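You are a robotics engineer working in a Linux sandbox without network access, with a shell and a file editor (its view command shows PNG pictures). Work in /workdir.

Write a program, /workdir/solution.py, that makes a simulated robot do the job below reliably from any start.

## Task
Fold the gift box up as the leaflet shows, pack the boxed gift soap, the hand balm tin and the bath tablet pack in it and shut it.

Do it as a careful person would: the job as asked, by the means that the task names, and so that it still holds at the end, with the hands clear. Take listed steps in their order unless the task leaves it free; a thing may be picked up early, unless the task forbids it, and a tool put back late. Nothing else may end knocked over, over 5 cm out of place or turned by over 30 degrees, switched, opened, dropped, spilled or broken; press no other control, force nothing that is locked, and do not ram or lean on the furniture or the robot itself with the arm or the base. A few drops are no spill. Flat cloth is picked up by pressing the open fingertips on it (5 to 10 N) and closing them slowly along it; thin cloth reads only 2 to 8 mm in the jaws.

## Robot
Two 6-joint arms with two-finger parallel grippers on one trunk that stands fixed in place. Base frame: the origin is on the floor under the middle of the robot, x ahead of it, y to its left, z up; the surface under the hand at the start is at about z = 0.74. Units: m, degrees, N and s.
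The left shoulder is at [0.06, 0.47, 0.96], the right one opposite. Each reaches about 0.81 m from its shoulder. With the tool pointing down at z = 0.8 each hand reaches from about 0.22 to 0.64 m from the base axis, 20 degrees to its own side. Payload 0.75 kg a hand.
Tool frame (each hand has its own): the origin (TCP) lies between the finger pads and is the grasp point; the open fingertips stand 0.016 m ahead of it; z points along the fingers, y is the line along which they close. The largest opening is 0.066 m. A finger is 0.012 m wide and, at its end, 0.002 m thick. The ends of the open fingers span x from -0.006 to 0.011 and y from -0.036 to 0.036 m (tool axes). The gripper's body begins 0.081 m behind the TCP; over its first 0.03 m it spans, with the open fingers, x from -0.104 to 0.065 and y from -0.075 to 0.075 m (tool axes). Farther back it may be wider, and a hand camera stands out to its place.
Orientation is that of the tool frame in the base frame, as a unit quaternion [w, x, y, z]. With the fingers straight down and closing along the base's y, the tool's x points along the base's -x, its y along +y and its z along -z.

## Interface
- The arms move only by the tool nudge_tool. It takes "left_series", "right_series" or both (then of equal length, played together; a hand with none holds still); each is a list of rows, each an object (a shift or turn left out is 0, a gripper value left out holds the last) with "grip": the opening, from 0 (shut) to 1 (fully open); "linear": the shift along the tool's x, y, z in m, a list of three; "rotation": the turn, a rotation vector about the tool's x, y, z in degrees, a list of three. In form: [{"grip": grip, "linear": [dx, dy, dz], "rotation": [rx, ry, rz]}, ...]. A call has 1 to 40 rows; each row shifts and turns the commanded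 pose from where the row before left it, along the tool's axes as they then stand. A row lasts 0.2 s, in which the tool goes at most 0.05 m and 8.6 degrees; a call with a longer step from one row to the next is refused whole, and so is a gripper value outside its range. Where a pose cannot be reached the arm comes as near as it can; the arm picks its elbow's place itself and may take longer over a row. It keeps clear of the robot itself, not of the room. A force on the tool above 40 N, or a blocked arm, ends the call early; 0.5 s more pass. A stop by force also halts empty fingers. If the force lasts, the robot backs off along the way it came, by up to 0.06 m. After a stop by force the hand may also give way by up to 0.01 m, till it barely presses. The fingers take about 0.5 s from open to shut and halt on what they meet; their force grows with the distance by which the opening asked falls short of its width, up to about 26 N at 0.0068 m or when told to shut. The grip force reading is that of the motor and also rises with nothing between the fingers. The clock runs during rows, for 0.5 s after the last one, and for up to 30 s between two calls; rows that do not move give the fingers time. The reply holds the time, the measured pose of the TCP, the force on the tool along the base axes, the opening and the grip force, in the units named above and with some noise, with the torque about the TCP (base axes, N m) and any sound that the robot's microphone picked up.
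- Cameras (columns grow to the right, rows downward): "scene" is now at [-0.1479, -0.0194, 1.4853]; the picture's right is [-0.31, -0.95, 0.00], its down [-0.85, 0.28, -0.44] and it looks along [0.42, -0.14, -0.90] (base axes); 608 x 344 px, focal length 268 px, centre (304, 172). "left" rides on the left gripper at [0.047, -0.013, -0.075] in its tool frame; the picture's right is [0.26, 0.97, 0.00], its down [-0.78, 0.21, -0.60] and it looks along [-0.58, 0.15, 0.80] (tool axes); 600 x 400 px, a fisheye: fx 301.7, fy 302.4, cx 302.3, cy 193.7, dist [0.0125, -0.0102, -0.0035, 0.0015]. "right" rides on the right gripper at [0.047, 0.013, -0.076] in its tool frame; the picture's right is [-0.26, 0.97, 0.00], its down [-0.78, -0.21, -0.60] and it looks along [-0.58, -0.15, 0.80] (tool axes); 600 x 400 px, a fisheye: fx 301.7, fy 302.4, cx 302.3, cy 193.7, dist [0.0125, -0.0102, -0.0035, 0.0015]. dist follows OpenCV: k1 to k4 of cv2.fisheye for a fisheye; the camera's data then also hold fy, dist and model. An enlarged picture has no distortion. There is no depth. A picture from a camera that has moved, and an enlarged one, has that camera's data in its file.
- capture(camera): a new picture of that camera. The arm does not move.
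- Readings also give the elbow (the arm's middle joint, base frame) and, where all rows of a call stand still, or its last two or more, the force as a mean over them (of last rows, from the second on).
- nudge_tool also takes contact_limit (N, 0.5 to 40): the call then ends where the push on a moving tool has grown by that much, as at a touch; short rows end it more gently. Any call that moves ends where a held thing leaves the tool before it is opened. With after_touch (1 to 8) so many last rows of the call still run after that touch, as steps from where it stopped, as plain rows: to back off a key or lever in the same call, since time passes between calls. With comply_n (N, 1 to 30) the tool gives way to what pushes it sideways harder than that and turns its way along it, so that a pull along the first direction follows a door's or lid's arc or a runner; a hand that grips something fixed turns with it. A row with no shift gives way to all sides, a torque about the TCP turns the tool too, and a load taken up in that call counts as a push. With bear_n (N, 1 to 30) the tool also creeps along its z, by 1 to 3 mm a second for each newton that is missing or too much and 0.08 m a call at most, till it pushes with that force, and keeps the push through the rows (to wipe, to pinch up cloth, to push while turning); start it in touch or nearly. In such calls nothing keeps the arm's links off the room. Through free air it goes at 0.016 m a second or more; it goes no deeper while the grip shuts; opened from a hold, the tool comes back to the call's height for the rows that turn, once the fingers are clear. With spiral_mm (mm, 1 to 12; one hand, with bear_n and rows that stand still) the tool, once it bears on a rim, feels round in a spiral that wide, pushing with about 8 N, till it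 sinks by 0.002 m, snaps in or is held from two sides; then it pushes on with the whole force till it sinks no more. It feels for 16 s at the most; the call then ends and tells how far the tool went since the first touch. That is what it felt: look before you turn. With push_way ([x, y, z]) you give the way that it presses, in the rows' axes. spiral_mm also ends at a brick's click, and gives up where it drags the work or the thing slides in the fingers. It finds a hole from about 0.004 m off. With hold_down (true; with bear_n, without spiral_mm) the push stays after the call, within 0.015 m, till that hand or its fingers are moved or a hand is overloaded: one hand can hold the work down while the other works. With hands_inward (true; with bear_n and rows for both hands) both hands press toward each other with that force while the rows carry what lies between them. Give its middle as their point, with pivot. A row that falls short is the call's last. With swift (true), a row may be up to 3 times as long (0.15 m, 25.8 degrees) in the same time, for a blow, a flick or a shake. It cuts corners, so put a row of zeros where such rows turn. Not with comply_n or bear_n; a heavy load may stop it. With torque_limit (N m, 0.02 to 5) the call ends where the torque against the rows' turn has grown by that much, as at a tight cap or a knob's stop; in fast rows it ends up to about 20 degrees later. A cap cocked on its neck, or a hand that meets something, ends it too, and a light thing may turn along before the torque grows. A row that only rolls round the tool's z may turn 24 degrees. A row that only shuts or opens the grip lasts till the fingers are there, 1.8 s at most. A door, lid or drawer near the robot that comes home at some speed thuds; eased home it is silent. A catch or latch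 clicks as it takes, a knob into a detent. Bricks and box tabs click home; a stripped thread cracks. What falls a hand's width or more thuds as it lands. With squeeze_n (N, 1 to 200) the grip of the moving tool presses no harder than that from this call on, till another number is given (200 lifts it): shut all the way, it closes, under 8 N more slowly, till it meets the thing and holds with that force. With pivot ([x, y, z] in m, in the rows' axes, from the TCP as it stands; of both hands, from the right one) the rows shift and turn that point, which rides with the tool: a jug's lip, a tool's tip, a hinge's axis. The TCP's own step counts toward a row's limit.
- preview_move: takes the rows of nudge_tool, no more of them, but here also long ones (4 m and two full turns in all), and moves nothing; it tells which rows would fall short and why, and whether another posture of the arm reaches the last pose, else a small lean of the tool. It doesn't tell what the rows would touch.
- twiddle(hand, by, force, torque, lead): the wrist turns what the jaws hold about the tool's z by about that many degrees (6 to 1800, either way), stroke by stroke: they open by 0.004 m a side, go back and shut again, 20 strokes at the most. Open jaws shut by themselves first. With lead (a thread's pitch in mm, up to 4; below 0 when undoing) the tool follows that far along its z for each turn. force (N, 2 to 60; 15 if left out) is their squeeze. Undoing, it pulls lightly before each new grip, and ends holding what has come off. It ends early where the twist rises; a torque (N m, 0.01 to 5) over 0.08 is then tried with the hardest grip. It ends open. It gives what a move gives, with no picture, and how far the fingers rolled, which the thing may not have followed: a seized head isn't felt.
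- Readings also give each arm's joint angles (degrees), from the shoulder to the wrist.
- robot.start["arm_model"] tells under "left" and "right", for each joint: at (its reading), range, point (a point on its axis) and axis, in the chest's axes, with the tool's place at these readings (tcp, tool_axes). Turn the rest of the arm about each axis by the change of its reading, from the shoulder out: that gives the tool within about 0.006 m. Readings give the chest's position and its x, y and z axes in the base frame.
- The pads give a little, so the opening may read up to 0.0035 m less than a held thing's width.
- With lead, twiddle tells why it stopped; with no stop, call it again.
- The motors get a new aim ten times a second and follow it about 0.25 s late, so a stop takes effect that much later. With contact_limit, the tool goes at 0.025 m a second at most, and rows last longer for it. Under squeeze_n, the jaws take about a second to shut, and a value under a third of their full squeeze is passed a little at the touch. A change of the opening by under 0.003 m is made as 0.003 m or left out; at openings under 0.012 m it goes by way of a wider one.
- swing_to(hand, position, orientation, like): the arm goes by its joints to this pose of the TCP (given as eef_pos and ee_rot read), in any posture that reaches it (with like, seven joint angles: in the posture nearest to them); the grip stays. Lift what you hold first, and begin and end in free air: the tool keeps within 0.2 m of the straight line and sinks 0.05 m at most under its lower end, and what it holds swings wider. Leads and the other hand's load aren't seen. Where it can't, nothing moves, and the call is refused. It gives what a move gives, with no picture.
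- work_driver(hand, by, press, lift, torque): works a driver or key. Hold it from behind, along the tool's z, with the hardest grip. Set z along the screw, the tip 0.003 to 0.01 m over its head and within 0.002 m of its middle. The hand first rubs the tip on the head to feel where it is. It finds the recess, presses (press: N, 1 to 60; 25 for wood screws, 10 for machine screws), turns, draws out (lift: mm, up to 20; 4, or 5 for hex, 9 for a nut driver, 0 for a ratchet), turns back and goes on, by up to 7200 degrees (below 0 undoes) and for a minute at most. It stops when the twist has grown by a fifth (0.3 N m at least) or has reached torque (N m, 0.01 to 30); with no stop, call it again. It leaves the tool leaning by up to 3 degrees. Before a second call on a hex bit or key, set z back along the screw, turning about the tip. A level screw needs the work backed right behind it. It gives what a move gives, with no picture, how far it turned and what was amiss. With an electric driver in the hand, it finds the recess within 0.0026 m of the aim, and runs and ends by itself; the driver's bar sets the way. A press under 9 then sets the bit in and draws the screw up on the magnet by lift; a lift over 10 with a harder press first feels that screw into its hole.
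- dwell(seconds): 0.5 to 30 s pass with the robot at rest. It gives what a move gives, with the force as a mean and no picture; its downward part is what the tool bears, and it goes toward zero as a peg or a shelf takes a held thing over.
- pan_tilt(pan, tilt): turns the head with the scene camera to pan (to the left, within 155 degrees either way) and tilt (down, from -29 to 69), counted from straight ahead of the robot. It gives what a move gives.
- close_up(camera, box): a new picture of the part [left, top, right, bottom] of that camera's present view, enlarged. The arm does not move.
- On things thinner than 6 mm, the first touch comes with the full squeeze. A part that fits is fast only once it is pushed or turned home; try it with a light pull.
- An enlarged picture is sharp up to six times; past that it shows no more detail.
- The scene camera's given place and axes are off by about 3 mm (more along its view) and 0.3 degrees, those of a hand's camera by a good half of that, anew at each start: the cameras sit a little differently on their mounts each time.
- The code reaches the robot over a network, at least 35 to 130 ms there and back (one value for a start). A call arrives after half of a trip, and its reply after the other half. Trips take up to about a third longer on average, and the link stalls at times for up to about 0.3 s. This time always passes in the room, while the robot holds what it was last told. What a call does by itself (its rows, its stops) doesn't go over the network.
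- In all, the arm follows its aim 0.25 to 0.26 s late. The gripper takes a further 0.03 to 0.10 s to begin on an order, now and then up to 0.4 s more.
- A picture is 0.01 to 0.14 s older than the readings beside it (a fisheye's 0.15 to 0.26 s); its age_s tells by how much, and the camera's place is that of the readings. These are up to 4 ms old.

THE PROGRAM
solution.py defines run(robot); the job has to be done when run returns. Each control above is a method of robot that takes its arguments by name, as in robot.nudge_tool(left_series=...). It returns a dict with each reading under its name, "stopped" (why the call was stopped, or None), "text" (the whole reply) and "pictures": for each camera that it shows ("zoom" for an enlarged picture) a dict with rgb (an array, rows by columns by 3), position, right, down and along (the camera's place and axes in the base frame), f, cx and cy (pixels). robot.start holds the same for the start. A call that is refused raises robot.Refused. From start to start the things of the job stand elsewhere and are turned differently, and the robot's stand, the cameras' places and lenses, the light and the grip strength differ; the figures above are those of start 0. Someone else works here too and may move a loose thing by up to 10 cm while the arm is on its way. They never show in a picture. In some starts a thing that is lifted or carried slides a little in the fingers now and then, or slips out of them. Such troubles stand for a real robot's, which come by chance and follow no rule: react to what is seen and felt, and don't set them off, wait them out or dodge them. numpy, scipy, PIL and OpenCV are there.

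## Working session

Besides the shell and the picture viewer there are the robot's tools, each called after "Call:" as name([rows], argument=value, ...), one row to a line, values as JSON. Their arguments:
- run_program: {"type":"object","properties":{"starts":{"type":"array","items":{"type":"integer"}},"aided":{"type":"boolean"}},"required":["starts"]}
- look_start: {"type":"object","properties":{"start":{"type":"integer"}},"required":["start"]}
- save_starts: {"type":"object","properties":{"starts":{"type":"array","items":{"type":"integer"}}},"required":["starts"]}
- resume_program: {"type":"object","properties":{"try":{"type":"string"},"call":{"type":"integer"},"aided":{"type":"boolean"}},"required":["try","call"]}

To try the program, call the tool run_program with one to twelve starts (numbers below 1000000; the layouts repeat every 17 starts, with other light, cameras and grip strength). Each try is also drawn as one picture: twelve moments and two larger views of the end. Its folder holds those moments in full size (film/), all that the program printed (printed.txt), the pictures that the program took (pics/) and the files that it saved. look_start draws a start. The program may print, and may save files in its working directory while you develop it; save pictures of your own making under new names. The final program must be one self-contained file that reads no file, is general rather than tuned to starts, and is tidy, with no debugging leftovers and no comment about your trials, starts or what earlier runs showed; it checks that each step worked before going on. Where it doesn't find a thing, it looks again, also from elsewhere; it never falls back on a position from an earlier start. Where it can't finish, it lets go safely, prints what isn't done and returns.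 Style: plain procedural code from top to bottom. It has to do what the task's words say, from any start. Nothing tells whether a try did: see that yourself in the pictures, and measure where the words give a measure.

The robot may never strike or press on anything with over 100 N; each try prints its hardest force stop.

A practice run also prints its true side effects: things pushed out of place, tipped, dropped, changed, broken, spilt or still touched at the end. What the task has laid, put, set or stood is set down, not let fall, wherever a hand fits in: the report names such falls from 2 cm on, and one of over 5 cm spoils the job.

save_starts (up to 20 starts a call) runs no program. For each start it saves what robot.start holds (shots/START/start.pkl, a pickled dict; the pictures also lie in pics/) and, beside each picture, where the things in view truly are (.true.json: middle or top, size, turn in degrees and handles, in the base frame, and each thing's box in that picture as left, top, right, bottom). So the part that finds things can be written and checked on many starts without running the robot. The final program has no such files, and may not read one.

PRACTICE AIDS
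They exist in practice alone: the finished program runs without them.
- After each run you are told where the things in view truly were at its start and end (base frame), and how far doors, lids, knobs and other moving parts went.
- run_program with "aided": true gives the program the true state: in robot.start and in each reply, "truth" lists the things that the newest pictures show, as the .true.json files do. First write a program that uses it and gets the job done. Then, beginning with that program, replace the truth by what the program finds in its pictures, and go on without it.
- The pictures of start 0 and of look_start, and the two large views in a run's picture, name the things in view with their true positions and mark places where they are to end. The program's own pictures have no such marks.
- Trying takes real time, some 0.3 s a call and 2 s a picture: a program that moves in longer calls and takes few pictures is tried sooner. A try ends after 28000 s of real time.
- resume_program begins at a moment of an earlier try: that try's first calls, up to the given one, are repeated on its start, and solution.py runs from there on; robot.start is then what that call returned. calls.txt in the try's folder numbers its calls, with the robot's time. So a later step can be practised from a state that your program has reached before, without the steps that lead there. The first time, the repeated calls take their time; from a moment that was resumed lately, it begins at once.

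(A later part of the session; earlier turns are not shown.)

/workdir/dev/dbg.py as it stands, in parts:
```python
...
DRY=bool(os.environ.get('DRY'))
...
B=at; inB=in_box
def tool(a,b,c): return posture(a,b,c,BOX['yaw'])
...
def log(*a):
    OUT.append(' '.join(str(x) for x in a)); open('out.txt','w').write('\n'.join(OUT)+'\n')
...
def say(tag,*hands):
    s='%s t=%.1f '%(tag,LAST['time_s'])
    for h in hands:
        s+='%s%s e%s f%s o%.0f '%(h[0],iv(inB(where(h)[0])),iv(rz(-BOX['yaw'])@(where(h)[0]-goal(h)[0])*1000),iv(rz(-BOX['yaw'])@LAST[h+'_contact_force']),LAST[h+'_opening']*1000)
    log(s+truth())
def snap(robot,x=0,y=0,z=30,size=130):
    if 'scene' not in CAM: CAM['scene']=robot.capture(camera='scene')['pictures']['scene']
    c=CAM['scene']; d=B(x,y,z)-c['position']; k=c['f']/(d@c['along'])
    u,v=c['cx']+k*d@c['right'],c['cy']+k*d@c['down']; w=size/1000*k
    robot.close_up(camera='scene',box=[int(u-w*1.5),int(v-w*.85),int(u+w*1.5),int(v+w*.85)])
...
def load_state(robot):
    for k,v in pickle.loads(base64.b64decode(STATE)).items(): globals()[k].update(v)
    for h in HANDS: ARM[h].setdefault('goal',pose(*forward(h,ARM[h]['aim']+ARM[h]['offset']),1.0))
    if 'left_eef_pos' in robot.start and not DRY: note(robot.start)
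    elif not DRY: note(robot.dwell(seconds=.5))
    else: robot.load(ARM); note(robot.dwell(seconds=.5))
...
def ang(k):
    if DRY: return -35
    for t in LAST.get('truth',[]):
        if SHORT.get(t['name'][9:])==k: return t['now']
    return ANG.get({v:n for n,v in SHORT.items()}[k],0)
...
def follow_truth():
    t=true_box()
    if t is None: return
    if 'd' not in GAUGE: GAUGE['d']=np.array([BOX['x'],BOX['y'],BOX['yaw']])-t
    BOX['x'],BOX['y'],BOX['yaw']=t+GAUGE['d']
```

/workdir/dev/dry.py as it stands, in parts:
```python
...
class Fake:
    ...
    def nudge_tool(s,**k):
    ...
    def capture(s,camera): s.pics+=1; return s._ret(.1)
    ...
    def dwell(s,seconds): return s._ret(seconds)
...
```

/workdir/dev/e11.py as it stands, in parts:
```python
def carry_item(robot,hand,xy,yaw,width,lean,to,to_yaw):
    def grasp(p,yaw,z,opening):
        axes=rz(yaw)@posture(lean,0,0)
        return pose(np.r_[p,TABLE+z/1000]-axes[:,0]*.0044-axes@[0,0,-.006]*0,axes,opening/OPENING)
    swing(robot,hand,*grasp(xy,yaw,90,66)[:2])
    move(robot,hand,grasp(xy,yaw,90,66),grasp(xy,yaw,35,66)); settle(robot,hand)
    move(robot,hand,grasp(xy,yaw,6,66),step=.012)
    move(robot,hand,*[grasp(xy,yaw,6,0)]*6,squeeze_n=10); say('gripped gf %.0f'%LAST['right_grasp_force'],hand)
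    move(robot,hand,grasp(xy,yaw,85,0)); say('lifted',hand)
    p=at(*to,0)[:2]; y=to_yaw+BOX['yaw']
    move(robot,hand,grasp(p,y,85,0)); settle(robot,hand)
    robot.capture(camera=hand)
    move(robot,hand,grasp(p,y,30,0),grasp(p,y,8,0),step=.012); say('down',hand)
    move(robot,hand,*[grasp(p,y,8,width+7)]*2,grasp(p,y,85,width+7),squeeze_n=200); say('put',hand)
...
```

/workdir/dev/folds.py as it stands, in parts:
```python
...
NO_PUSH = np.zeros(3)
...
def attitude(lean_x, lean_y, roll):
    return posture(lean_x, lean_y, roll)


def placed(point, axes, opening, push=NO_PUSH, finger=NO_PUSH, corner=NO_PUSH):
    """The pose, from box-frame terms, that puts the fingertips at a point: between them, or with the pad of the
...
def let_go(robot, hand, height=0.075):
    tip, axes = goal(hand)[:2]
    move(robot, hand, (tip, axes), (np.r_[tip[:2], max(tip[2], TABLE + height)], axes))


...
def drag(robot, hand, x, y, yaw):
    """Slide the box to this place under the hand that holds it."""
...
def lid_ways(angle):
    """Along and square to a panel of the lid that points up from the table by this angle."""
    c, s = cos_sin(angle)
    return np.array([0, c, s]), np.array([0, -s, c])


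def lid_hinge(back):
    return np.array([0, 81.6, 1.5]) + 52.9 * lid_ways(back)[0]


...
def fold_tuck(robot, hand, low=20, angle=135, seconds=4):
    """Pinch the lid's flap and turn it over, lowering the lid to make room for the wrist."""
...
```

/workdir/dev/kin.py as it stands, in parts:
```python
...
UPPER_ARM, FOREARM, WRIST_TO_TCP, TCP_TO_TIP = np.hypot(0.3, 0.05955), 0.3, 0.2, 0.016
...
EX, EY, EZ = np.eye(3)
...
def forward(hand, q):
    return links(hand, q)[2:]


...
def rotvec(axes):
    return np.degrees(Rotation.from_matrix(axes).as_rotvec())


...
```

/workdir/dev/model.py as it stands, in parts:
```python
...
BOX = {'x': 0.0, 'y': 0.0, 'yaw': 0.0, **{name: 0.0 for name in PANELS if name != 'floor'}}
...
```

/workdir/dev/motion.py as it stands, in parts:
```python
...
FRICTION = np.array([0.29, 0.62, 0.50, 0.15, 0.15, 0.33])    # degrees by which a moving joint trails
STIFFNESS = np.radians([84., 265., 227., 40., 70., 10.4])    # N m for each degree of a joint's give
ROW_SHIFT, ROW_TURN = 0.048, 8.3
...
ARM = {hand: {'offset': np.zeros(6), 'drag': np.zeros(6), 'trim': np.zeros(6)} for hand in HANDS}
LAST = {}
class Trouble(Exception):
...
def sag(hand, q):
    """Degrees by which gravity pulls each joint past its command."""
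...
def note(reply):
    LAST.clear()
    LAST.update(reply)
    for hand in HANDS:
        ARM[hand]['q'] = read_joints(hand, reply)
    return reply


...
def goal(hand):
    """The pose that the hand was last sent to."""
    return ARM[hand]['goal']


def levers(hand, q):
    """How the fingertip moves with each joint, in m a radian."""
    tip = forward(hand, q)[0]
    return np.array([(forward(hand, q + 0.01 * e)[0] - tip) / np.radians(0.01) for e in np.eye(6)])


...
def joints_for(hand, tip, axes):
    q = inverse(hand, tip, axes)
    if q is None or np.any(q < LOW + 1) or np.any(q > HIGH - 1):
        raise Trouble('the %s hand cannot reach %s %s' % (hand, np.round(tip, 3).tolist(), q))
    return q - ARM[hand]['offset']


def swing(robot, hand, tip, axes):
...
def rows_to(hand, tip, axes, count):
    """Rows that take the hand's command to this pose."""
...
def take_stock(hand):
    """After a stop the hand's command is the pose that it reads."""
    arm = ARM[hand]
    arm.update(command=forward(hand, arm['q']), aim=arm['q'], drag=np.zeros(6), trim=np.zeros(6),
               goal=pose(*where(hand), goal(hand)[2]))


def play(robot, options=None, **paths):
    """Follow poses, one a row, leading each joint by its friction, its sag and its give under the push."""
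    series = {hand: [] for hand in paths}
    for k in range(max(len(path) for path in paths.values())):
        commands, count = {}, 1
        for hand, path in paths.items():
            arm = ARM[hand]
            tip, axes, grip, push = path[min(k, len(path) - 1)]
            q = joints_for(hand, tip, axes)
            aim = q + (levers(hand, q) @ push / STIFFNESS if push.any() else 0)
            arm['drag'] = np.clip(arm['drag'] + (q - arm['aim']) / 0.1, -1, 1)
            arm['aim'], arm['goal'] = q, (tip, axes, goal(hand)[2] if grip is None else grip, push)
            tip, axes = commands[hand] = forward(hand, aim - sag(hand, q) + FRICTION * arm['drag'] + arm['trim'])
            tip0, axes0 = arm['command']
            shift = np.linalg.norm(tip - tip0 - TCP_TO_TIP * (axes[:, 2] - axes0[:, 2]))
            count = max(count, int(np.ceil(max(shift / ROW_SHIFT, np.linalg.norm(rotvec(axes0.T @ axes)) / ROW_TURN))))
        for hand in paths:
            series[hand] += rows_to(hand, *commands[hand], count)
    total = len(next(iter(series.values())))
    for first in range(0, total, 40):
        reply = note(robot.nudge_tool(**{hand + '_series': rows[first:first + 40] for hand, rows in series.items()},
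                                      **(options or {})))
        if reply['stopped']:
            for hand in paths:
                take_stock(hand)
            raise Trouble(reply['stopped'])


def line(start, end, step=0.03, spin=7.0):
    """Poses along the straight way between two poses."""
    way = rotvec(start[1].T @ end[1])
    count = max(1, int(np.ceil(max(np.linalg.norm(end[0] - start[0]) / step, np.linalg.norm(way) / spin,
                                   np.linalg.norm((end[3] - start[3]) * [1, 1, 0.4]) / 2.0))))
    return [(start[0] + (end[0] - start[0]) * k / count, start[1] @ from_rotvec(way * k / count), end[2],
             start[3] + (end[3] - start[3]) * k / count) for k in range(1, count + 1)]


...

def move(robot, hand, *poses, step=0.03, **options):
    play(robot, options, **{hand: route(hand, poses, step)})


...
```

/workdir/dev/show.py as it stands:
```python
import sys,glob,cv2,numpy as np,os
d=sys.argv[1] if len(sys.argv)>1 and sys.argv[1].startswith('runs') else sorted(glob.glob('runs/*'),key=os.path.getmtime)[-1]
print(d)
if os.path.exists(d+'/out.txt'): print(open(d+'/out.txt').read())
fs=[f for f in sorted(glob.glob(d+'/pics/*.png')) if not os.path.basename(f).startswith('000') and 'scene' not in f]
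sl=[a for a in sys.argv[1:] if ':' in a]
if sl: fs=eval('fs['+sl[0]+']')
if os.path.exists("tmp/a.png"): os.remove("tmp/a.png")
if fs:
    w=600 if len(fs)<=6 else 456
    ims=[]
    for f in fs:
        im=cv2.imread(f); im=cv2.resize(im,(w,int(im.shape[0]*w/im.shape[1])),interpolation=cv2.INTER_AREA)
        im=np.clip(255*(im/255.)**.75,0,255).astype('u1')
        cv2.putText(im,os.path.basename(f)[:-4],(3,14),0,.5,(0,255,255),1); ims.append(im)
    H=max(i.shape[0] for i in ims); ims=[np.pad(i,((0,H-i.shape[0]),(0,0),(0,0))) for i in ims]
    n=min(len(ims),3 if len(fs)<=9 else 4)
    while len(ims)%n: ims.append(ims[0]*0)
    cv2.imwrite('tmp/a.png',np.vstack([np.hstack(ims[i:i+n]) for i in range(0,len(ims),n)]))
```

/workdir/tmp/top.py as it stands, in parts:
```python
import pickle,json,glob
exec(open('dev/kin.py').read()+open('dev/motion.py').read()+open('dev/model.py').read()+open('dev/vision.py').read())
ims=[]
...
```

```bash
cd /workdir && python3 dev/show.py
```

```text
runs/046_start9
  !! heard: thud
gripped gf 10 t=446.4 r(87,-191,5) e(-1,-3,-2) f(0,-1,4) o35 
lifted t=447.6 r(88,-190,81) e(0,-1,-5) f(0,0,-4) o35 
down t=453.3 r(-19,-29,9) e(0,-1,0) f(-1,-1,4) o35 
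put t=455.1 r(-19,-30,83) e(1,-2,-3) f(0,0,-4) o43 box=362,-5,1 y-1 t0
gripped gf 10 t=462.9 r(-45,-239,5) e(-1,0,-2) f(2,1,3) o48 
lifted t=464.1 r(-43,-240,84) e(0,-1,-2) f(2,-1,-6) o48 
down t=471.3 r(35,21,10) e(1,-1,1) f(-1,0,2) o48 
put t=472.9 r(36,21,83) e(2,-1,-3) f(0,0,-4) o55 
gripped gf 10 t=482.3 r(244,-152,6) e(1,0,-2) f(-1,-1,2) o47 
lifted t=483.6 r(241,-151,81) e(-2,1,-6) f(1,-1,-5) o47 
down t=491.1 r(-37,25,10) e(-1,-2,1) f(-1,-1,4) o47 
put t=492.9 r(-38,25,83) e(-1,-2,-3) f(-1,1,-4) o55 box=361,-4,1 y-1 t0
```

```bash
cd /workdir && cat > dev/e12.py <<'P'
def behind(a, gap=0.0, force=0.0, s=132):
    back=min(a,89); along,inward=lid_ways(a)
    lean=np.interp(a,[26,90,135,180],[70,18,12,14])
    return placed(lid_hinge(back)+s*along-(1.5+gap)*inward, attitude(0,lean,-90), 50, force*inward, corner=inward+0.01*EY)
def front(y,z,push=NO_PUSH,lean=50):
    return placed(np.array([0,y,z]),attitude(0,-lean,-90),50,push)
def run(robot):
    load_state(robot); follow_truth()
    move(robot,'right',front(-100,90),front(-77,66)); move(robot,'right',front(-77,58,-10*EZ),step=.004); say('steady','right')
    swing(robot,'left',*behind(26,12,0,200)[:2])
    move(robot,'left',behind(26,12,0,200),behind(26,12)); say('behind','left')
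    for stop in (60,90,110,125,140):
        move(robot,'left',*(behind(a,0,.7) for a in np.linspace(stop-(30 if stop<100 else 12),stop,5))); say('push %d'%stop,'left','right')
    snap(robot,0,0,60,130)
    move(robot,'right',front(-77,58),front(-115,75)); say('off','right')
    move(robot,'left',behind(150,0,1),behind(157,0,1.5)); say('push 157','left')
    snap(robot,0,0,60,130)
P
./mk e12 046 495
```

```text
resume 046_start9 call ['265'] 494.6
dry ok: calls 14 pictures 2 time 17
```

Call:
resume_program(try="046_start9", call=265, aided=true)

```text
start 9: the program ran to its end; ended at 512 s after 13 calls; force stops 0; side effects: gift lid is still touched; picture: runs/047_start9/film.png
truly, at the start (base frame, m): gift box middle [0.376, 0.08, 0.741], turned 3.0 degrees; boxed gift soap middle [0.308, -0.243, 0.751], turned 0.0 degrees; gift box inside top [0.376, 0.082, 0.743], turned 3.0 degrees; hand balm tin middle [0.596, -0.162, 0.75], turned -147.0 degrees; bath tablet pack middle [0.437, -0.194, 0.75], turned 147.0 degrees; gift box inner wall middle [0.386, -0.087, 0.741], turned to -0.0 degrees (shut 90.0, open 0.0); gift box left side middle [0.263, 0.073, 0.741], turned to -0.0 degrees (shut 90.0, open 0.0); gift box left front ear middle [0.27, -0.034, 0.741], turned to -0.0 degrees (shut 90.0, open 0.0); gift box wall top middle [0.384, -0.058, 0.741], turned to -0.0 degrees (shut 90.0, open 0.0); gift box left back ear middle [0.257, 0.181, 0.741], turned to 0.0 degrees (shut 90.0, open 0.0); gift box front wall middle [0.383, -0.028, 0.741], turned to -0.0 degrees (shut 90.0, open 0.0); gift box back wall middle [0.37, 0.188, 0.741], turned to -0.0 degrees (shut 90.0, open 0.0); gift box right front ear middle [0.495, -0.021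, 0.741], turned to -0.0 degrees (shut 90.0, open 0.0); gift box right side middle [0.489, 0.087, 0.741], turned to -0.0 degrees (shut 90.0, open 0.0); gift box left lid wing middle [0.262, 0.288, 0.741], turned to 0.0 degrees (shut 90.0, open 0.0); gift box right back ear middle [0.483, 0.194, 0.741], turned to 0.0 degrees (shut 90.0, open 0.0)
truly, at the end (base frame, m): gift box middle [0.364, -0.071, 0.741], turned 0.0 degrees; boxed gift soap middle [0.39, -0.031, 0.754], turned -1.0 degrees; gift box inside top [0.364, -0.07, 0.743], turned 0.0 degrees; hand balm tin middle [0.319, -0.028, 0.753], turned -169.0 degrees; bath tablet pack middle [0.337, -0.086, 0.753], turned -179.0 degrees; gift box lid middle [0.364, -0.041, 0.852], turned to 40.4 degrees (shut 90.0, open 0.0); gift box wall top middle [0.364, -0.15, 0.794], turned to 94.1 degrees (shut 90.0, open 0.0); gift box inner wall middle [0.364, -0.146, 0.768], turned to 85.1 degrees (shut 90.0, open 0.0); gift box front wall middle [0.364, -0.153, 0.768], turned to 89.5 degrees (shut 90.0, open 0.0); gift box lid flap middle [0.364, -0.11, 0.9], turned to 75.6 degrees (shut 90.0, open 0.0); gift box right lid wing middle [0.453, -0.057, 0.842], turned to 68.5 degrees (shut 90.0, open 0.0); gift box left lid wing middle [0.274, -0.058, 0.843], turned to 67.6 degrees (shut 90.0, open 0.0); gift box back wall middle [0.363, 0.01, 0.768], turned to 90.5 degrees (shut 90.0, open 0.0); gift box left side middle [0.277, -0.072, 0.768], turned to 90.0 degrees (shut 90.0, open 0.0); gift box right side middle [0.451, -0.071, 0.768], turned to 89.6 degrees (shut 90.0, open 0.0); gift box right back ear middle [0.421, 0.006, 0.768], turned to 91.7 degrees (shut 90.0, open 0.0)
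truly, parts that move: gift box inner wall turns from 90 (shut) to 0 (open) degrees: -0 at the start, -0 to 85.1 on the way, 85.1 at the end; gift box left side turns from 90 (shut) to 0 (open) degrees: -0 at the start, -0 to 91 on the way, 90 at the end; gift box left front ear turns from 90 (shut) to 0 (open) degrees: -0 at the start, -0 to -0 on the way, -0 at the end; gift box wall top turns from 90 (shut) to 0 (open) degrees: -0 at the start, -0 to 94.2 on the way, 94.1 at the end; gift box left back ear turns from 90 (shut) to 0 (open) degrees: 0 at the start, 0 to 0 on the way, 0 at the end; gift box front wall turns from 90 (shut) to 0 (open) degrees: -0 at the start, -0 to 90.5 on the way, 89.5 at the end; gift box back wall turns from 90 (shut) to 0 (open) degrees: -0 at the start, -0 to 90.6 on the way, 90.5 at the end; gift box right front ear turns from 90 (shut) to 0 (open) degrees: -0 at the start, -0 to -0 on the way, -0 at the end
```

```bash
cd /workdir && python3 dev/show.py
```

```text
runs/047_start9
steady t=497.8 r(1,-78,56) e(1,2,2) f(-4,-3,13) o51 
behind t=501.2 l(1,253,69) e(1,-1,0) f(-4,1,5) o50 
push 60 t=502.8 l(-1,174,160) e(-1,-2,0) f(0,0,-5) o50 r(1,-78,56) e(1,2,2) f(-3,-2,13) o51 D=3 B=59 rb=88
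push 90 t=504.4 l(-3,84,186) e(-3,-1,0) f(-5,5,-1) o50 r(1,-78,56) e(1,2,2) f(-4,-2,13) o51 D=7 B=86 rb=89
push 110 t=506.1 l(1,41,179) e(1,1,0) f(-5,9,-1) o50 r(1,-78,56) e(1,2,2) f(-3,-1,13) o51 box=361,-4,2 y-1 t0 D=19 B=90
push 125 t=507.6 l(1,10,164) e(1,1,1) f(-7,9,0) o50 r(1,-78,56) e(1,2,2) f(-4,-1,14) o51 box=361,-4,1 y-1 t0 D=34
push 140 t=509.3 l(2,-16,158) e(2,0,18) f(-7,15,16) o51 r(1,-80,54) e(1,0,0) f(-2,-4,12) o51 box=362,-9,6 y-1 t4 D=40 rw=72 lw=70 rb=92
off t=510.8 r(1,-119,71) e(1,-1,0) f(4,4,-6) o51 box=362,-24,1 y0 t0 rw=70 lw=68 L=90 rb=94
push 157 t=511.8 l(4,-38,117) e(4,-1,10) f(-5,11,7) o50 box=364,-71,1 y0 t0 rw=69 lw=68 rb=92
```

View /workdir/tmp/a.png

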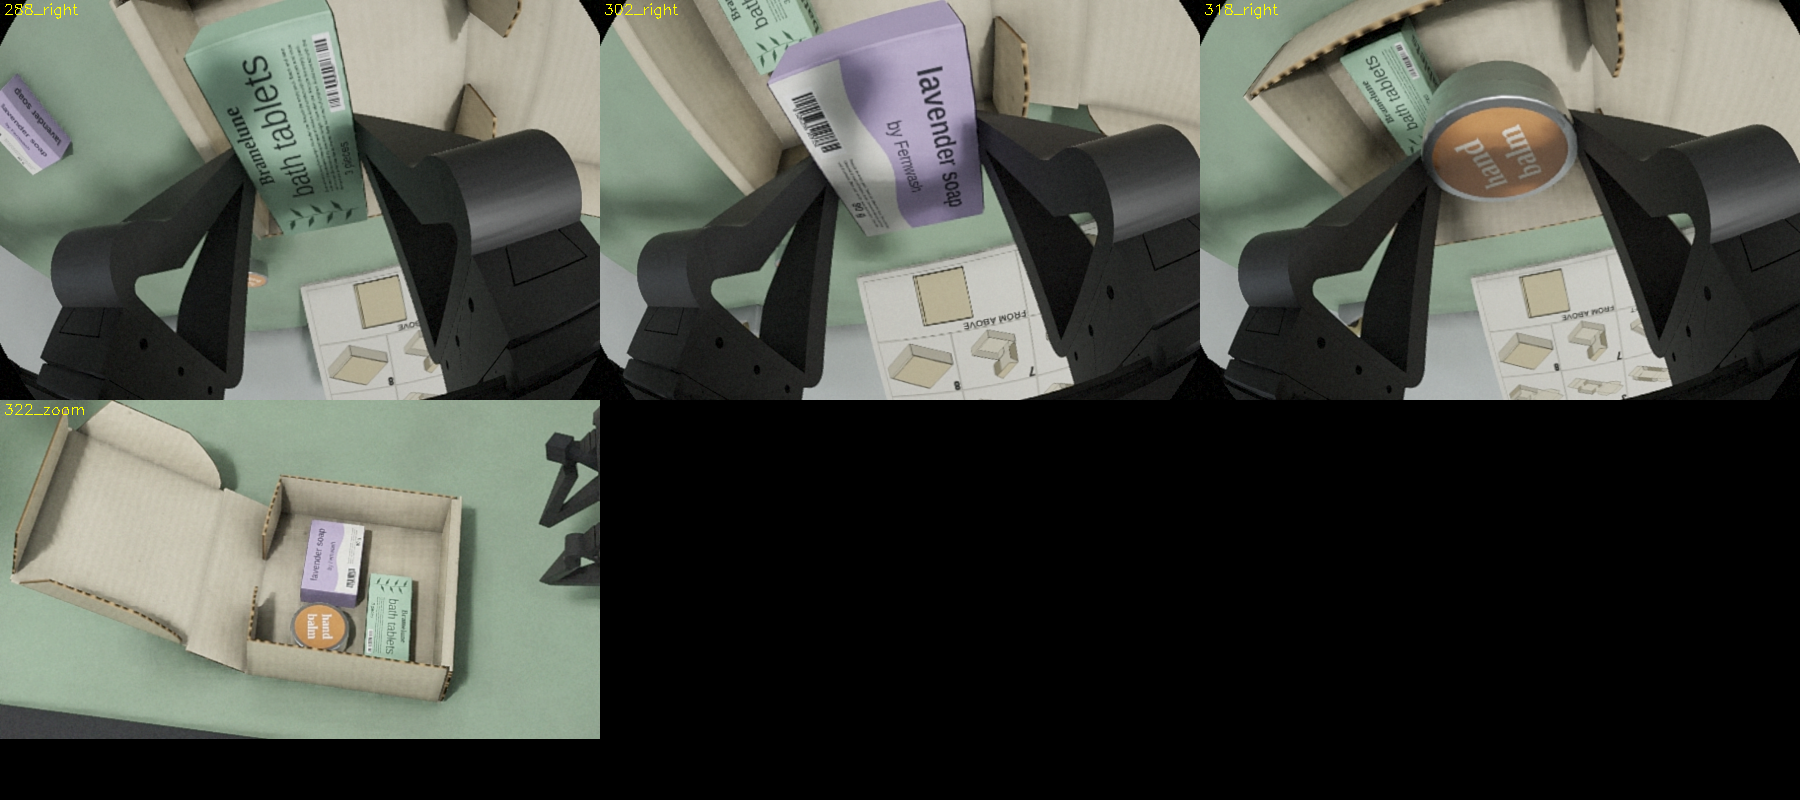

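```bash
cd /workdir && cat >> dev/folds.py <<'P'


def crimp_wing(robot, hand, s, gap=15, seconds=4):
    """With one finger behind the lid, push a half-bent wing over with the other and squeeze it down."""
    along, inward = lid_ways(BOX['back'] + BOX['lid'])
    root = lid_hinge(BOX['back']) + 110 * along - 2 * inward

    def jaws(x, opening, back=0.0):
        return placed(root + s * x * EX + back * along, np.c_[-EX, -inward, -along], opening, finger=-inward)

    move(robot, hand, jaws(114, 42, 55), jaws(114, 42))
    say('beside', hand)
    move(robot, hand, jaws(62, 38), step=0.012)
    say('pushed', hand)
    move(robot, hand, jaws(48, 32), jaws(46, gap), jaws(46, gap), step=0.012)
    say('crimped', hand)
    note(robot.dwell(seconds=seconds))
    move(robot, hand, jaws(46, 56), jaws(46, 56), jaws(46, 56, 55))
    say('wing free', hand)
P
cat > dev/e10.py <<'P'
def lid_now():
    follow_truth()
    BOX['back'],BOX['lid']=(37,0) if DRY else (ang('B'),ang('D'))
    if BOX['back']+BOX['lid']<25: raise Trouble('low')
def run(robot):
    load_state(robot); lid_now()
    crimp_wing(robot,'left',-1); snap(robot,0,150,80,170); lid_now()
    crimp_wing(robot,'left',1,12); snap(robot,0,150,80,170); lid_now()
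    fold_tuck(robot,'left',low=15); follow_truth(); snap(robot,0,150,80,170)
P
./mk e10 044 395.8
```

```text
resume 044_start9 call ['199'] 395.8
dry ok: calls 20 pictures 3 time 39
```

Call:
resume_program(try="044_start9", call=199, aided=true)

```text
start 9: the program crashed; ended at 403 s after 3 calls; force stops 0; side effects: gift is still touched; gift lid is still touched; gift left dust is still touched; picture: runs/048_start9/film.png
truly, at the start (base frame, m): gift box middle [0.376, 0.08, 0.741], turned 3.0 degrees; boxed gift soap middle [0.308, -0.243, 0.751], turned 0.0 degrees; gift box inside top [0.376, 0.082, 0.743], turned 3.0 degrees; hand balm tin middle [0.596, -0.162, 0.75], turned -147.0 degrees; bath tablet pack middle [0.437, -0.194, 0.75], turned 147.0 degrees; gift box inner wall middle [0.386, -0.087, 0.741], turned to -0.0 degrees (shut 90.0, open 0.0); gift box left side middle [0.263, 0.073, 0.741], turned to -0.0 degrees (shut 90.0, open 0.0); gift box left front ear middle [0.27, -0.034, 0.741], turned to -0.0 degrees (shut 90.0, open 0.0); gift box wall top middle [0.384, -0.058, 0.741], turned to -0.0 degrees (shut 90.0, open 0.0); gift box left back ear middle [0.257, 0.181, 0.741], turned to 0.0 degrees (shut 90.0, open 0.0); gift box front wall middle [0.383, -0.028, 0.741], turned to -0.0 degrees (shut 90.0, open 0.0); gift box back wall middle [0.37, 0.188, 0.741], turned to -0.0 degrees (shut 90.0, open 0.0); gift box right front ear middle [0.495, -0.021, 0.741], turned to -0.0 degrees (shut 90.0, open 0.0); gift box right side middle [0.489, 0.087, 0.741], turned to -0.0 degrees (shut 90.0, open 0.0); gift box left lid wing middle [0.262, 0.288, 0.741], turned to 0.0 degrees (shut 90.0, open 0.0); gift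 box right back ear middle [0.483, 0.194, 0.741], turned to 0.0 degrees (shut 90.0, open 0.0)
truly, at the end (base frame, m): gift box middle [0.394, 0.044, 0.741], turned 1.0 degrees; boxed gift soap middle [0.308, -0.243, 0.751], turned 0.0 degrees; gift box inside top [0.394, 0.046, 0.743], turned 1.0 degrees; hand balm tin middle [0.596, -0.162, 0.75], turned -147.0 degrees; bath tablet pack middle [0.437, -0.194, 0.75], turned 147.0 degrees; gift box left lid wing middle [0.329, 0.23, 0.823], turned to 163.5 degrees (shut 90.0, open 0.0); gift box inner wall middle [0.394, -0.031, 0.768], turned to 85.0 degrees (shut 90.0, open 0.0); gift box front wall middle [0.394, -0.038, 0.768], turned to 89.5 degrees (shut 90.0, open 0.0); gift box lid middle [0.392, 0.231, 0.816], turned to -3.0 degrees (shut 90.0, open 0.0); gift box lid flap middle [0.391, 0.313, 0.871], turned to -1.2 degrees (shut 90.0, open 0.0); gift box wall top middle [0.394, -0.035, 0.794], turned to 94.2 degrees (shut 90.0, open 0.0); gift box left front ear middle [0.338, -0.035, 0.767], turned to 89.6 degrees (shut 90.0, open 0.0); gift box left side middle [0.308, 0.043, 0.768], turned to 91.1 degrees (shut 90.0, open 0.0); gift box right side middle [0.48, 0.045, 0.768], turned to 89.7 degrees (shut 90.0, open 0.0); gift box left back ear middle [0.336, 0.123, 0.767], turned to 87.5 degrees (shut 90.0, open 0.0); gift box right back ear middle [0.45, 0.125, 0.768], turned to 85.7 degrees (shut 90.0, open 0.0)
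truly, parts that move: gift box inner wall turns from 90 (shut) to 0 (open) degrees: -0 at the start, -0 to 85 on the way, 85 at the end; gift box left side turns from 90 (shut) to 0 (open) degrees: -0 at the start, -0 to 91.1 on the way, 91.1 at the end; gift box left front ear turns from 90 (shut) to 0 (open) degrees: -0 at the start, -0 to 89.6 on the way, 89.6 at the end; gift box wall top turns from 90 (shut) to 0 (open) degrees: -0 at the start, -0 to 94.2 on the way, 94.2 at the end; gift box left back ear turns from 90 (shut) to 0 (open) degrees: 0 at the start, 0 to 87.8 on the way, 87.5 at the end; gift box front wall turns from 90 (shut) to 0 (open) degrees: -0 at the start, -0 to 89.5 on the way, 89.5 at the end; gift box back wall turns from 90 (shut) to 0 (open) degrees: -0 at the start, -0 to 39.1 on the way, 38.3 at the end; gift box right front ear turns from 90 (shut) to 0 (open) degrees: -0 at the start, -0 to -0 on the way, -0 at the end
Traceback (most recent call last):
  File "solution.py", line 925, in run
    crimp_wing(robot,'left',-1); snap(robot,0,150,80,170); lid_now()
    ~~~~~~~~~~^^^^^^^^^^^^^^^^^
  File "solution.py", line 850, in crimp_wing
    move(robot, hand, jaws(48, 32), jaws(46, gap), jaws(46, gap), step=0.012)
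    ~~~~^^^^^^^^^^^^^^^^^^^^^^^^^^^^^^^^^^^^^^^^^^^^^^^^^^^^^^^^^^^^^^^^^^^^^
  File "solution.py", line 246, in move
    play(robot, options, **{hand: route(hand, poses, step)})
    ~~~~^^^^^^^^^^^^^^^^^^^^^^^^^^^^^^^^^^^^^^^^^^^^^^^^^^^^
  File "solution.py", line 226, in play
    raise Trouble(reply['stopped'])
<run_path>.Trouble: stopped in row 4 (left hand): the held thing left the tool; the commanded pose is now the measured one
```

```bash
cd /workdir && python3 dev/show.py
```

```text
runs/048_start9
beside t=399.2 l(-108,206,110) e(2,0,0) f(-4,1,3) o42 lw=73 D=-2
pushed t=401.3 l(-59,206,108) e(-1,-1,0) f(-5,0,3) o39 lw=125 D=-1
  !! stopped in row 4 (left hand): the held thing left the tool; the commanded pose is now the measured one
```

View /workdir/tmp/a.png

```text
The path /workdir/tmp/a.png does not exist. Please provide a valid path.
```

```bash
cd /workdir && python3 - <<'P'
s=open('dev/motion.py').read()
a=s.index('def play('); b=s.index('def line(')
s=s[:a]+'''def play(robot, options=None, carrying=False, **paths):
    """Follow poses, one a row, leading each joint by its friction, its sag and its give under the push."""
    series, reached = {hand: [] for hand in paths}, []
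    for k in range(max(len(path) for path in paths.values())):
        commands, count = {}, 1
        for hand, path in paths.items():
            arm = ARM[hand]
            tip, axes, grip, push = path[min(k, len(path) - 1)]
            q = joints_for(hand, tip, axes)
            aim = q + (levers(hand, q) @ push / STIFFNESS if push.any() else 0)
            arm['drag'] = np.clip(arm['drag'] + (q - arm['aim']) / 0.1, -1, 1)
            arm['aim'], arm['goal'] = q, (tip, axes, goal(hand)[2] if grip is None else grip, push)
            tip, axes = commands[hand] = forward(hand, aim - sag(hand, q) + FRICTION * arm['drag'] + arm['trim'])
            tip0, axes0 = arm['command']
            shift = np.linalg.norm(tip - tip0 - TCP_TO_TIP * (axes[:, 2] - axes0[:, 2]))
            count = max(count, int(np.ceil(max(shift / ROW_SHIFT, np.linalg.norm(rotvec(axes0.T @ axes)) / ROW_TURN))))
        for hand in paths:
            series[hand] += rows_to(hand, *commands[hand], count)
        reached += [k] * count
    for first in range(0, len(reached), 40):
        rows = {hand + '_series': rows[first:first + 40] for hand, rows in series.items()}
        stopped = note(robot.nudge_tool(**rows, **(options or {})))['stopped']
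        if stopped:
            for hand in paths:
                take_stock(hand)
            row = re.search(r'row (\\d+)', stopped)
            if carrying or 'left the tool' not in stopped or not row:
                raise Trouble(stopped)
            # Card that gives way between the jaws reads as a lost load: go on from that row.
            k = reached[min(first + int(row[1]), len(reached)) - 1]
            return play(robot, options, **{hand: path[min(k, len(path) - 1):] for hand, path in paths.items()})


'''+s[b:]
s=s.replace("def move(robot, hand, *poses, step=0.03, **options):\n    play(robot, options, **{","def move(robot, hand, *poses, step=0.03, carrying=False, **options):\n    play(robot, options, carrying, **{")
open('dev/motion.py','w').write(s)
s=open('dev/kin.py').read()
open('dev/kin.py','w').write('import re\n\n'+s)
P
sed -i "s/say('crimped', hand)/say('crimped', hand, 'right')/" dev/folds.py; ./mk e10 044 395.8
```

```text
resume 044_start9 call ['199'] 395.8
dry ok: calls 20 pictures 3 time 39
```

Call:
resume_program(try="044_start9", call=199, aided=true)

```text
start 9: the program ran to its end; ended at 438 s after 19 calls; force stops 0; side effects: gift is still touched; picture: runs/049_start9/film.png
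truly, at the start (base frame, m): gift box middle [0.376, 0.08, 0.741], turned 3.0 degrees; boxed gift soap middle [0.308, -0.243, 0.751], turned 0.0 degrees; gift box inside top [0.376, 0.082, 0.743], turned 3.0 degrees; hand balm tin middle [0.596, -0.162, 0.75], turned -147.0 degrees; bath tablet pack middle [0.437, -0.194, 0.75], turned 147.0 degrees; gift box inner wall middle [0.386, -0.087, 0.741], turned to -0.0 degrees (shut 90.0, open 0.0); gift box left side middle [0.263, 0.073, 0.741], turned to -0.0 degrees (shut 90.0, open 0.0); gift box left front ear middle [0.27, -0.034, 0.741], turned to -0.0 degrees (shut 90.0, open 0.0); gift box wall top middle [0.384, -0.058, 0.741], turned to -0.0 degrees (shut 90.0, open 0.0); gift box left back ear middle [0.257, 0.181, 0.741], turned to 0.0 degrees (shut 90.0, open 0.0); gift box front wall middle [0.383, -0.028, 0.741], turned to -0.0 degrees (shut 90.0, open 0.0); gift box back wall middle [0.37, 0.188, 0.741], turned to -0.0 degrees (shut 90.0, open 0.0); gift box right front ear middle [0.495, -0.021, 0.741], turned to -0.0 degrees (shut 90.0, open 0.0); gift box right side middle [0.489, 0.087, 0.741], turned to -0.0 degrees (shut 90.0, open 0.0); gift box left lid wing middle [0.262, 0.288, 0.741], turned to 0.0 degrees (shut 90.0, open 0.0); gift box right back ear middle [0.483, 0.194, 0.741], turned to 0.0 degrees (shut 90.0, open 0.0)
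truly, at the end (base frame, m): gift box middle [0.396, 0.046, 0.741], turned 0.0 degrees; boxed gift soap middle [0.308, -0.243, 0.751], turned 0.0 degrees; gift box inside top [0.396, 0.047, 0.743], turned 0.0 degrees; bath tablet pack middle [0.437, -0.194, 0.75], turned 147.0 degrees; gift box inner wall middle [0.396, -0.029, 0.768], turned to 85.0 degrees (shut 90.0, open 0.0); gift box front wall middle [0.396, -0.036, 0.768], turned to 89.5 degrees (shut 90.0, open 0.0); gift box wall top middle [0.396, -0.033, 0.794], turned to 94.2 degrees (shut 90.0, open 0.0); gift box lid flap middle [0.394, 0.302, 0.861], turned to 76.6 degrees (shut 90.0, open 0.0); gift box left front ear middle [0.339, -0.033, 0.768], turned to 89.6 degrees (shut 90.0, open 0.0); gift box left side middle [0.31, 0.045, 0.768], turned to 90.9 degrees (shut 90.0, open 0.0); gift box right side middle [0.482, 0.046, 0.768], turned to 89.7 degrees (shut 90.0, open 0.0); gift box left back ear middle [0.338, 0.125, 0.768], turned to 86.7 degrees (shut 90.0, open 0.0); gift box right back ear middle [0.453, 0.127, 0.768], turned to 84.6 degrees (shut 90.0, open 0.0); gift box lid middle [0.394, 0.241, 0.804], turned to -0.2 degrees (shut 90.0, open 0.0); gift box back wall middle [0.395, 0.151, 0.754], turned to 28.7 degrees (shut 90.0, open 0.0); gift box right lid wing middle [0.484, 0.236, 0.822], turned to 67.3 degrees (shut 90.0, open 0.0)
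truly, parts that move: gift box inner wall turns from 90 (shut) to 0 (open) degrees: -0 at the start, -0 to 85 on the way, 85 at the end; gift box left side turns from 90 (shut) to 0 (open) degrees: -0 at the start, -0 to 91.1 on the way, 90.9 at the end; gift box left front ear turns from 90 (shut) to 0 (open) degrees: -0 at the start, -0 to 89.6 on the way, 89.6 at the end; gift box wall top turns from 90 (shut) to 0 (open) degrees: -0 at the start, -0 to 94.2 on the way, 94.2 at the end; gift box left back ear turns from 90 (shut) to 0 (open) degrees: 0 at the start, 0 to 87.6 on the way, 86.7 at the end; gift box front wall turns from 90 (shut) to 0 (open) degrees: -0 at the start, -0 to 89.5 on the way, 89.5 at the end; gift box back wall turns from 90 (shut) to 0 (open) degrees: -0 at the start, -0 to 38.3 on the way, 28.7 at the end; gift box right front ear turns from 90 (shut) to 0 (open) degrees: -0 at the start, -0 to -0 on the way, -0 at the end
```

```bash
cd /workdir && python3 dev/show.py
```

```text
runs/049_start9
beside t=399.3 l(-107,201,115) e(2,0,1) f(-4,2,3) o42 lw=73 D=-2
pushed t=400.9 l(-60,204,112) e(-2,2,-1) f(-11,5,4) o38 box=403,40,1 y-6 t0 lw=81 B=36
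crimped t=402.3 l(-44,209,103) e(-2,0,-1) f(-10,1,3) o15 r(6,-20,4) e(8,-5,1) f(1,-1,22) o66 box=406,39,1 y-8 t0 lw=94 D=0 rb=85 B=29
wing free t=408.3 l(-40,241,154) e(2,-1,2) f(-1,-1,-4) o56 box=406,39,1 y-9 t0 lw=73 B=30 D=-2
beside t=411.1 l(116,212,99) e(-2,-3,1) f(-3,1,3) o42 B=29
pushed t=412.7 l(73,223,99) e(7,8,3) f(12,3,-3) o38 box=401,43,1 y-4 t0
crimped t=414.6 l(62,234,92) e(11,12,7) f(5,3,5) o15 r(-10,-14,4) e(3,-2,1) f(1,-2,22) o66 box=396,45,1 y0 t0 rw=53 lb=87 D=6 B=21
wing free t=420.6 l(51,261,129) e(1,2,-1) f(0,-1,-4) o56 rw=67 B=30 D=-1
pinched t=424.9 l(6,279,112) e(1,0,-1) f(0,2,2) o2 
flap bent t=429.5 l(7,263,66) e(2,0,1) f(-3,6,2) o2 P=133
flap back t=436.6 l(7,254,122) e(3,0,0) f(8,-5,-2) o2 box=396,46,1 y0 t0 P=80
flap free t=438.3 l(5,237,165) e(1,-1,1) f(0,0,-4) o24 P=77 B=29
```

```bash
cd /workdir && python3 - <<'P'
s=open('dev/folds.py').read()
a=s.index('def crimp_wing')
s=s[:a]+'''def crimp_wing(robot, hand, s, gap=15, seconds=4):
    """With one finger behind the lid, push a half-bent wing over with the other and squeeze it down."""
    along, inward = lid_ways(BOX['back'] + BOX['lid'])
    root = lid_hinge(BOX['back']) + 110 * along

    def jaws(x, behind, opening, back=0.0):
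        point = root + s * x * EX - behind * inward + back * along
        return placed(point, np.c_[-EX, -inward, -along], opening, finger=-inward)

    move(robot, hand, jaws(114, 20, 52, 55), jaws(114, 20, 52))
    say('beside', hand)
    move(robot, hand, jaws(80, 20, 52), jaws(58, 6, 40), step=0.012)
    say('pushed', hand)
    move(robot, hand, jaws(48, 2, 30), jaws(46, 2, gap), jaws(46, 2, gap), step=0.012)
    say('crimped', hand, 'right')
    note(robot.dwell(seconds=seconds))
    move(robot, hand, jaws(46, 8, 60), jaws(46, 8, 60), jaws(46, 8, 60, 55))
    say('wing free', hand)
'''
open('dev/folds.py','w').write(s)
P
./mk e10 044 395.8
```

```text
resume 044_start9 call ['199'] 395.8
dry ok: calls 20 pictures 3 time 39
```

Call:
resume_program(try="044_start9", call=199, aided=true)

```text
start 9: the program ran to its end; ended at 437 s after 19 calls; force stops 0; side effects: gift is still touched; picture: runs/050_start9/film.png
truly, at the start (base frame, m): gift box middle [0.376, 0.08, 0.741], turned 3.0 degrees; boxed gift soap middle [0.308, -0.243, 0.751], turned 0.0 degrees; gift box inside top [0.376, 0.082, 0.743], turned 3.0 degrees; hand balm tin middle [0.596, -0.162, 0.75], turned -147.0 degrees; bath tablet pack middle [0.437, -0.194, 0.75], turned 147.0 degrees; gift box inner wall middle [0.386, -0.087, 0.741], turned to -0.0 degrees (shut 90.0, open 0.0); gift box left side middle [0.263, 0.073, 0.741], turned to -0.0 degrees (shut 90.0, open 0.0); gift box left front ear middle [0.27, -0.034, 0.741], turned to -0.0 degrees (shut 90.0, open 0.0); gift box wall top middle [0.384, -0.058, 0.741], turned to -0.0 degrees (shut 90.0, open 0.0); gift box left back ear middle [0.257, 0.181, 0.741], turned to 0.0 degrees (shut 90.0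, open 0.0); gift box front wall middle [0.383, -0.028, 0.741], turned to -0.0 degrees (shut 90.0, open 0.0); gift box back wall middle [0.37, 0.188, 0.741], turned to -0.0 degrees (shut 90.0, open 0.0); gift box right front ear middle [0.495, -0.021, 0.741], turned to -0.0 degrees (shut 90.0, open 0.0); gift box right side middle [0.489, 0.087, 0.741], turned to -0.0 degrees (shut 90.0, open 0.0); gift box left lid wing middle [0.262, 0.288, 0.741], turned to 0.0 degrees (shut 90.0, open 0.0); gift box right back ear middle [0.483, 0.194, 0.741], turned to 0.0 degrees (shut 90.0, open 0.0)
truly, at the end (base frame, m): gift box middle [0.393, 0.044, 0.741], turned 1.0 degrees; boxed gift soap middle [0.308, -0.243, 0.751], turned 0.0 degrees; gift box inside top [0.393, 0.046, 0.743], turned 1.0 degrees; bath tablet pack middle [0.437, -0.194, 0.75], turned 147.0 degrees; gift box inner wall middle [0.394, -0.031, 0.768], turned to 85.0 degrees (shut 90.0, open 0.0); gift box front wall middle [0.394, -0.038, 0.768], turned to 89.5 degrees (shut 90.0, open 0.0); gift box wall top middle [0.394, -0.035, 0.794], turned to 94.2 degrees (shut 90.0, open 0.0); gift box left front ear middle [0.338, -0.035, 0.767], turned to 89.6 degrees (shut 90.0, open 0.0); gift box lid flap middle [0.39, 0.301, 0.861], turned to 76.8 degrees (shut 90.0, open 0.0); gift box left side middle [0.307, 0.043, 0.768], turned to 91.0 degrees (shut 90.0, open 0.0); gift box right side middle [0.48, 0.045, 0.768], turned to 89.7 degrees (shut 90.0, open 0.0); gift box left back ear middle [0.336, 0.123, 0.767], turned to 86.8 degrees (shut 90.0, open 0.0); gift box right back ear middle [0.45, 0.126, 0.768], turned to 84.6 degrees (shut 90.0, open 0.0); gift box back wall middle [0.392, 0.149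, 0.754], turned to 28.6 degrees (shut 90.0, open 0.0); gift box lid middle [0.391, 0.24, 0.803], turned to -0.2 degrees (shut 90.0, open 0.0); gift box right lid wing middle [0.471, 0.234, 0.823], turned to 95.5 degrees (shut 90.0, open 0.0)
truly, parts that move: gift box inner wall turns from 90 (shut) to 0 (open) degrees: -0 at the start, -0 to 85 on the way, 85 at the end; gift box left side turns from 90 (shut) to 0 (open) degrees: -0 at the start, -0 to 91.1 on the way, 91 at the end; gift box left front ear turns from 90 (shut) to 0 (open) degrees: -0 at the start, -0 to 89.6 on the way, 89.6 at the end; gift box wall top turns from 90 (shut) to 0 (open) degrees: -0 at the start, -0 to 94.2 on the way, 94.2 at the end; gift box left back ear turns from 90 (shut) to 0 (open) degrees: 0 at the start, 0 to 87.6 on the way, 86.8 at the end; gift box front wall turns from 90 (shut) to 0 (open) degrees: -0 at the start, -0 to 89.5 on the way, 89.5 at the end; gift box back wall turns from 90 (shut) to 0 (open) degrees: -0 at the start, -0 to 38.4 on the way, 28.6 at the end; gift box right front ear turns from 90 (shut) to 0 (open) degrees: -0 at the start, -0 to -0 on the way, -0 at the end
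```

```bash
cd /workdir && python3 dev/show.py
```

```text
runs/050_start9
beside t=399.2 l(-108,208,105) e(1,0,1) f(-4,1,3) o52 lw=73 D=-2
pushed t=401.3 l(-56,203,110) e(-2,-1,0) f(-6,1,2) o40 lw=120 D=-1 B=36
crimped t=402.5 l(-42,208,104) e(0,-1,0) f(-5,-1,2) o14 r(-2,-14,3) e(0,0,1) f(-5,-5,23) o66 box=394,44,1 y0 t0 lw=165 B=38
wing free t=408.5 l(-39,244,150) e(2,0,1) f(1,-1,-5) o60 lw=96 B=37
beside t=410.8 l(117,207,105) e(-2,-2,2) f(-6,0,3) o52 
pushed t=412.4 l(66,207,110) e(4,2,1) f(9,0,0) o40 box=393,44,1 y1 t0 rw=122
crimped t=413.7 l(52,212,101) e(2,2,0) f(3,0,2) o13 r(-3,-14,3) e(-1,0,1) f(-2,-2,23) o66 rw=165
wing free t=419.7 l(52,246,147) e(1,1,-1) f(0,0,-5) o60 rw=96
pinched t=423.4 l(4,264,133) e(-1,-2,0) f(2,1,4) o2 
flap bent t=428.0 l(4,263,67) e(0,0,1) f(-5,5,3) o2 P=133 lb=87 rb=85
flap back t=435.2 l(5,241,138) e(1,0,-1) f(6,-6,-2) o2 P=81 D=0 rb=86
flap free t=436.8 l(4,220,179) e(0,-1,-1) f(1,-1,-4) o24 P=77 rb=85 B=29
```

```bash
cd /workdir && python3 - <<'P'
s=open('dev/e11.py').read()
s=s[:s.index('def run')].replace("grasp(xy,yaw,85,0));","grasp(xy,yaw,85,0),carrying=True);").replace("grasp(p,y,85,0));","grasp(p,y,85,0),carrying=True);").replace("    robot.capture(camera=hand)\n","")
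s+='''
def item(name):
    return ITEMS[name]
ITEMS={'bath':([.437,-.194],-33),'soap':([.308,-.243],0),'tin':([.596,-.162],25)}
def pack(robot,name,width,lean,to):
    for k in range(3):
        try: return carry_item(robot,'right',*ITEMS[name],width,lean,to,0)
        except Trouble as e:
            log(e); note(robot.dwell(seconds=1))
            for t in LAST['truth']:
                if name in t['name']: ITEMS[name]=(t['centre'][:2],25 if name=='tin' else (t['yaw']+90)%180-90)
'''
e=open('dev/e12.py').read()
s+=e[:e.index('def run')]+'''
def run(robot):
    load_state(robot); follow_truth()
    swing(robot,'left',B(0,280,220),tool(0,20,-90))
    drag(robot,'right',.355,-.01,0); say('drag','right'); follow_truth()
    let_go(robot,'right',.09); say('free')
    pack(robot,'bath',36,-15,(-24,-28)); follow_truth()
    pack(robot,'soap',48,-15,(30,22)); follow_truth()
    pack(robot,'tin',48,-20,(-41,27)); follow_truth()
    swing(robot,'right',B(0,-150,100),tool(0,-20,-90))
    move(robot,'right',front(-100,90),front(-77,66)); move(robot,'right',front(-77,58,-10*EZ),step=.004); say('steady','right')
    swing(robot,'left',*behind(26,12,0,200)[:2])
    move(robot,'left',behind(26,12,0,200),behind(26,12)); say('behind','left')
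    for stop in (60,90,110,125,140):
        move(robot,'left',*(behind(a,0,.7) for a in np.linspace(stop-(30 if stop<100 else 12),stop,5))); say('push %d'%stop,'left','right')
    move(robot,'right',front(-77,58),front(-115,75)); say('off','right')
    move(robot,'left',behind(150,0,1),behind(157,0,1.5)); say('push 157','left')
    snap(robot,0,0,60,130)
'''
open('dev/e13.py','w').write(s)
P
./mk e13 050 436.8
```

```text
resume 050_start9 call ['217'] 436.8
dry ok: calls 42 pictures 1 time 65
```

Call:
resume_program(try="050_start9", call=217, aided=true)

```text
start 9: the program ran to its end; ended at 532 s after 66 calls; force stops 0; side effects: gift lid is still touched; picture: runs/051_start9/film.png
truly, at the start (base frame, m): gift box middle [0.376, 0.08, 0.741], turned 3.0 degrees; boxed gift soap middle [0.308, -0.243, 0.751], turned 0.0 degrees; gift box inside top [0.376, 0.082, 0.743], turned 3.0 degrees; hand balm tin middle [0.596, -0.162, 0.75], turned -147.0 degrees; bath tablet pack middle [0.437, -0.194, 0.75], turned 147.0 degrees; gift box inner wall middle [0.386, -0.087, 0.741], turned to -0.0 degrees (shut 90.0, open 0.0); gift box left side middle [0.263, 0.073, 0.741], turned to -0.0 degrees (shut 90.0, open 0.0); gift box left front ear middle [0.27, -0.034, 0.741], turned to -0.0 degrees (shut 90.0, open 0.0); gift box wall top middle [0.384, -0.058, 0.741], turned to -0.0 degrees (shut 90.0, open 0.0); gift box left back ear middle [0.257, 0.181, 0.741], turned to 0.0 degrees (shut 90.0, open 0.0); gift box front wall middle [0.383, -0.028, 0.741], turned to -0.0 degrees (shut 90.0, open 0.0); gift box back wall middle [0.37, 0.188, 0.741], turned to -0.0 degrees (shut 90.0, open 0.0); gift box right front ear middle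 [0.495, -0.021, 0.741], turned to -0.0 degrees (shut 90.0, open 0.0); gift box right side middle [0.489, 0.087, 0.741], turned to -0.0 degrees (shut 90.0, open 0.0); gift box left lid wing middle [0.262, 0.288, 0.741], turned to 0.0 degrees (shut 90.0, open 0.0); gift box right back ear middle [0.483, 0.194, 0.741], turned to 0.0 degrees (shut 90.0, open 0.0)
truly, at the end (base frame, m): gift box middle [0.361, -0.01, 0.741], turned -2.0 degrees; gift box inside top [0.361, -0.008, 0.743], turned -2.0 degrees; bath tablet pack middle [0.336, -0.038, 0.753], turned 179.0 degrees; gift box lid flap middle [0.359, -0.081, 0.84], turned to 76.5 degrees (shut 90.0, open 0.0); gift box wall top middle [0.359, -0.088, 0.794], turned to 94.2 degrees (shut 90.0, open 0.0); gift box lid middle [0.361, 0.002, 0.826], turned to 65.3 degrees (shut 90.0, open 0.0); gift box front wall middle [0.359, -0.091, 0.768], turned to 89.5 degrees (shut 90.0, open 0.0); gift box inner wall middle [0.359, -0.084, 0.768], turned to 85.0 degrees (shut 90.0, open 0.0); gift box left front ear middle [0.302, -0.086, 0.768], turned to 89.6 degrees (shut 90.0, open 0.0); gift box right lid wing middle [0.441, -0.012, 0.809], turned to 95.3 degrees (shut 90.0, open 0.0); gift box left lid wing middle [0.281, -0.007, 0.809], turned to 95.6 degrees (shut 90.0, open 0.0); gift box right side middle [0.448, -0.012, 0.768], turned to 89.7 degrees (shut 90.0, open 0.0); gift box left side middle [0.275, -0.007, 0.768], turned to 90.8 degrees (shut 90.0, open 0.0); gift box back wall middle [0.363, 0.072, 0.768], turned to 90.5 degrees (shut 90.0, open 0.0); gift box right back ear middle [0.421, 0.067, 0.768], turned to 90.0 degrees (shut 90.0, open 0.0); gift box left back ear middle [0.307, 0.07, 0.768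], turned to 90.0 degrees (shut 90.0, open 0.0)
truly, parts that move: gift box inner wall turns from 90 (shut) to 0 (open) degrees: -0 at the start, -0 to 85 on the way, 85 at the end; gift box left side turns from 90 (shut) to 0 (open) degrees: -0 at the start, -0 to 91.1 on the way, 90.8 at the end; gift box left front ear turns from 90 (shut) to 0 (open) degrees: -0 at the start, -0 to 89.6 on the way, 89.6 at the end; gift box wall top turns from 90 (shut) to 0 (open) degrees: -0 at the start, -0 to 94.3 on the way, 94.2 at the end; gift box left back ear turns from 90 (shut) to 0 (open) degrees: 0 at the start, 0 to 90 on the way, 90 at the end; gift box front wall turns from 90 (shut) to 0 (open) degrees: -0 at the start, -0 to 89.5 on the way, 89.5 at the end; gift box back wall turns from 90 (shut) to 0 (open) degrees: -0 at the start, -0 to 90.5 on the way, 90.5 at the end; gift box right front ear turns from 90 (shut) to 0 (open) degrees: -0 at the start, -0 to -0 on the way, -0 at the end
```

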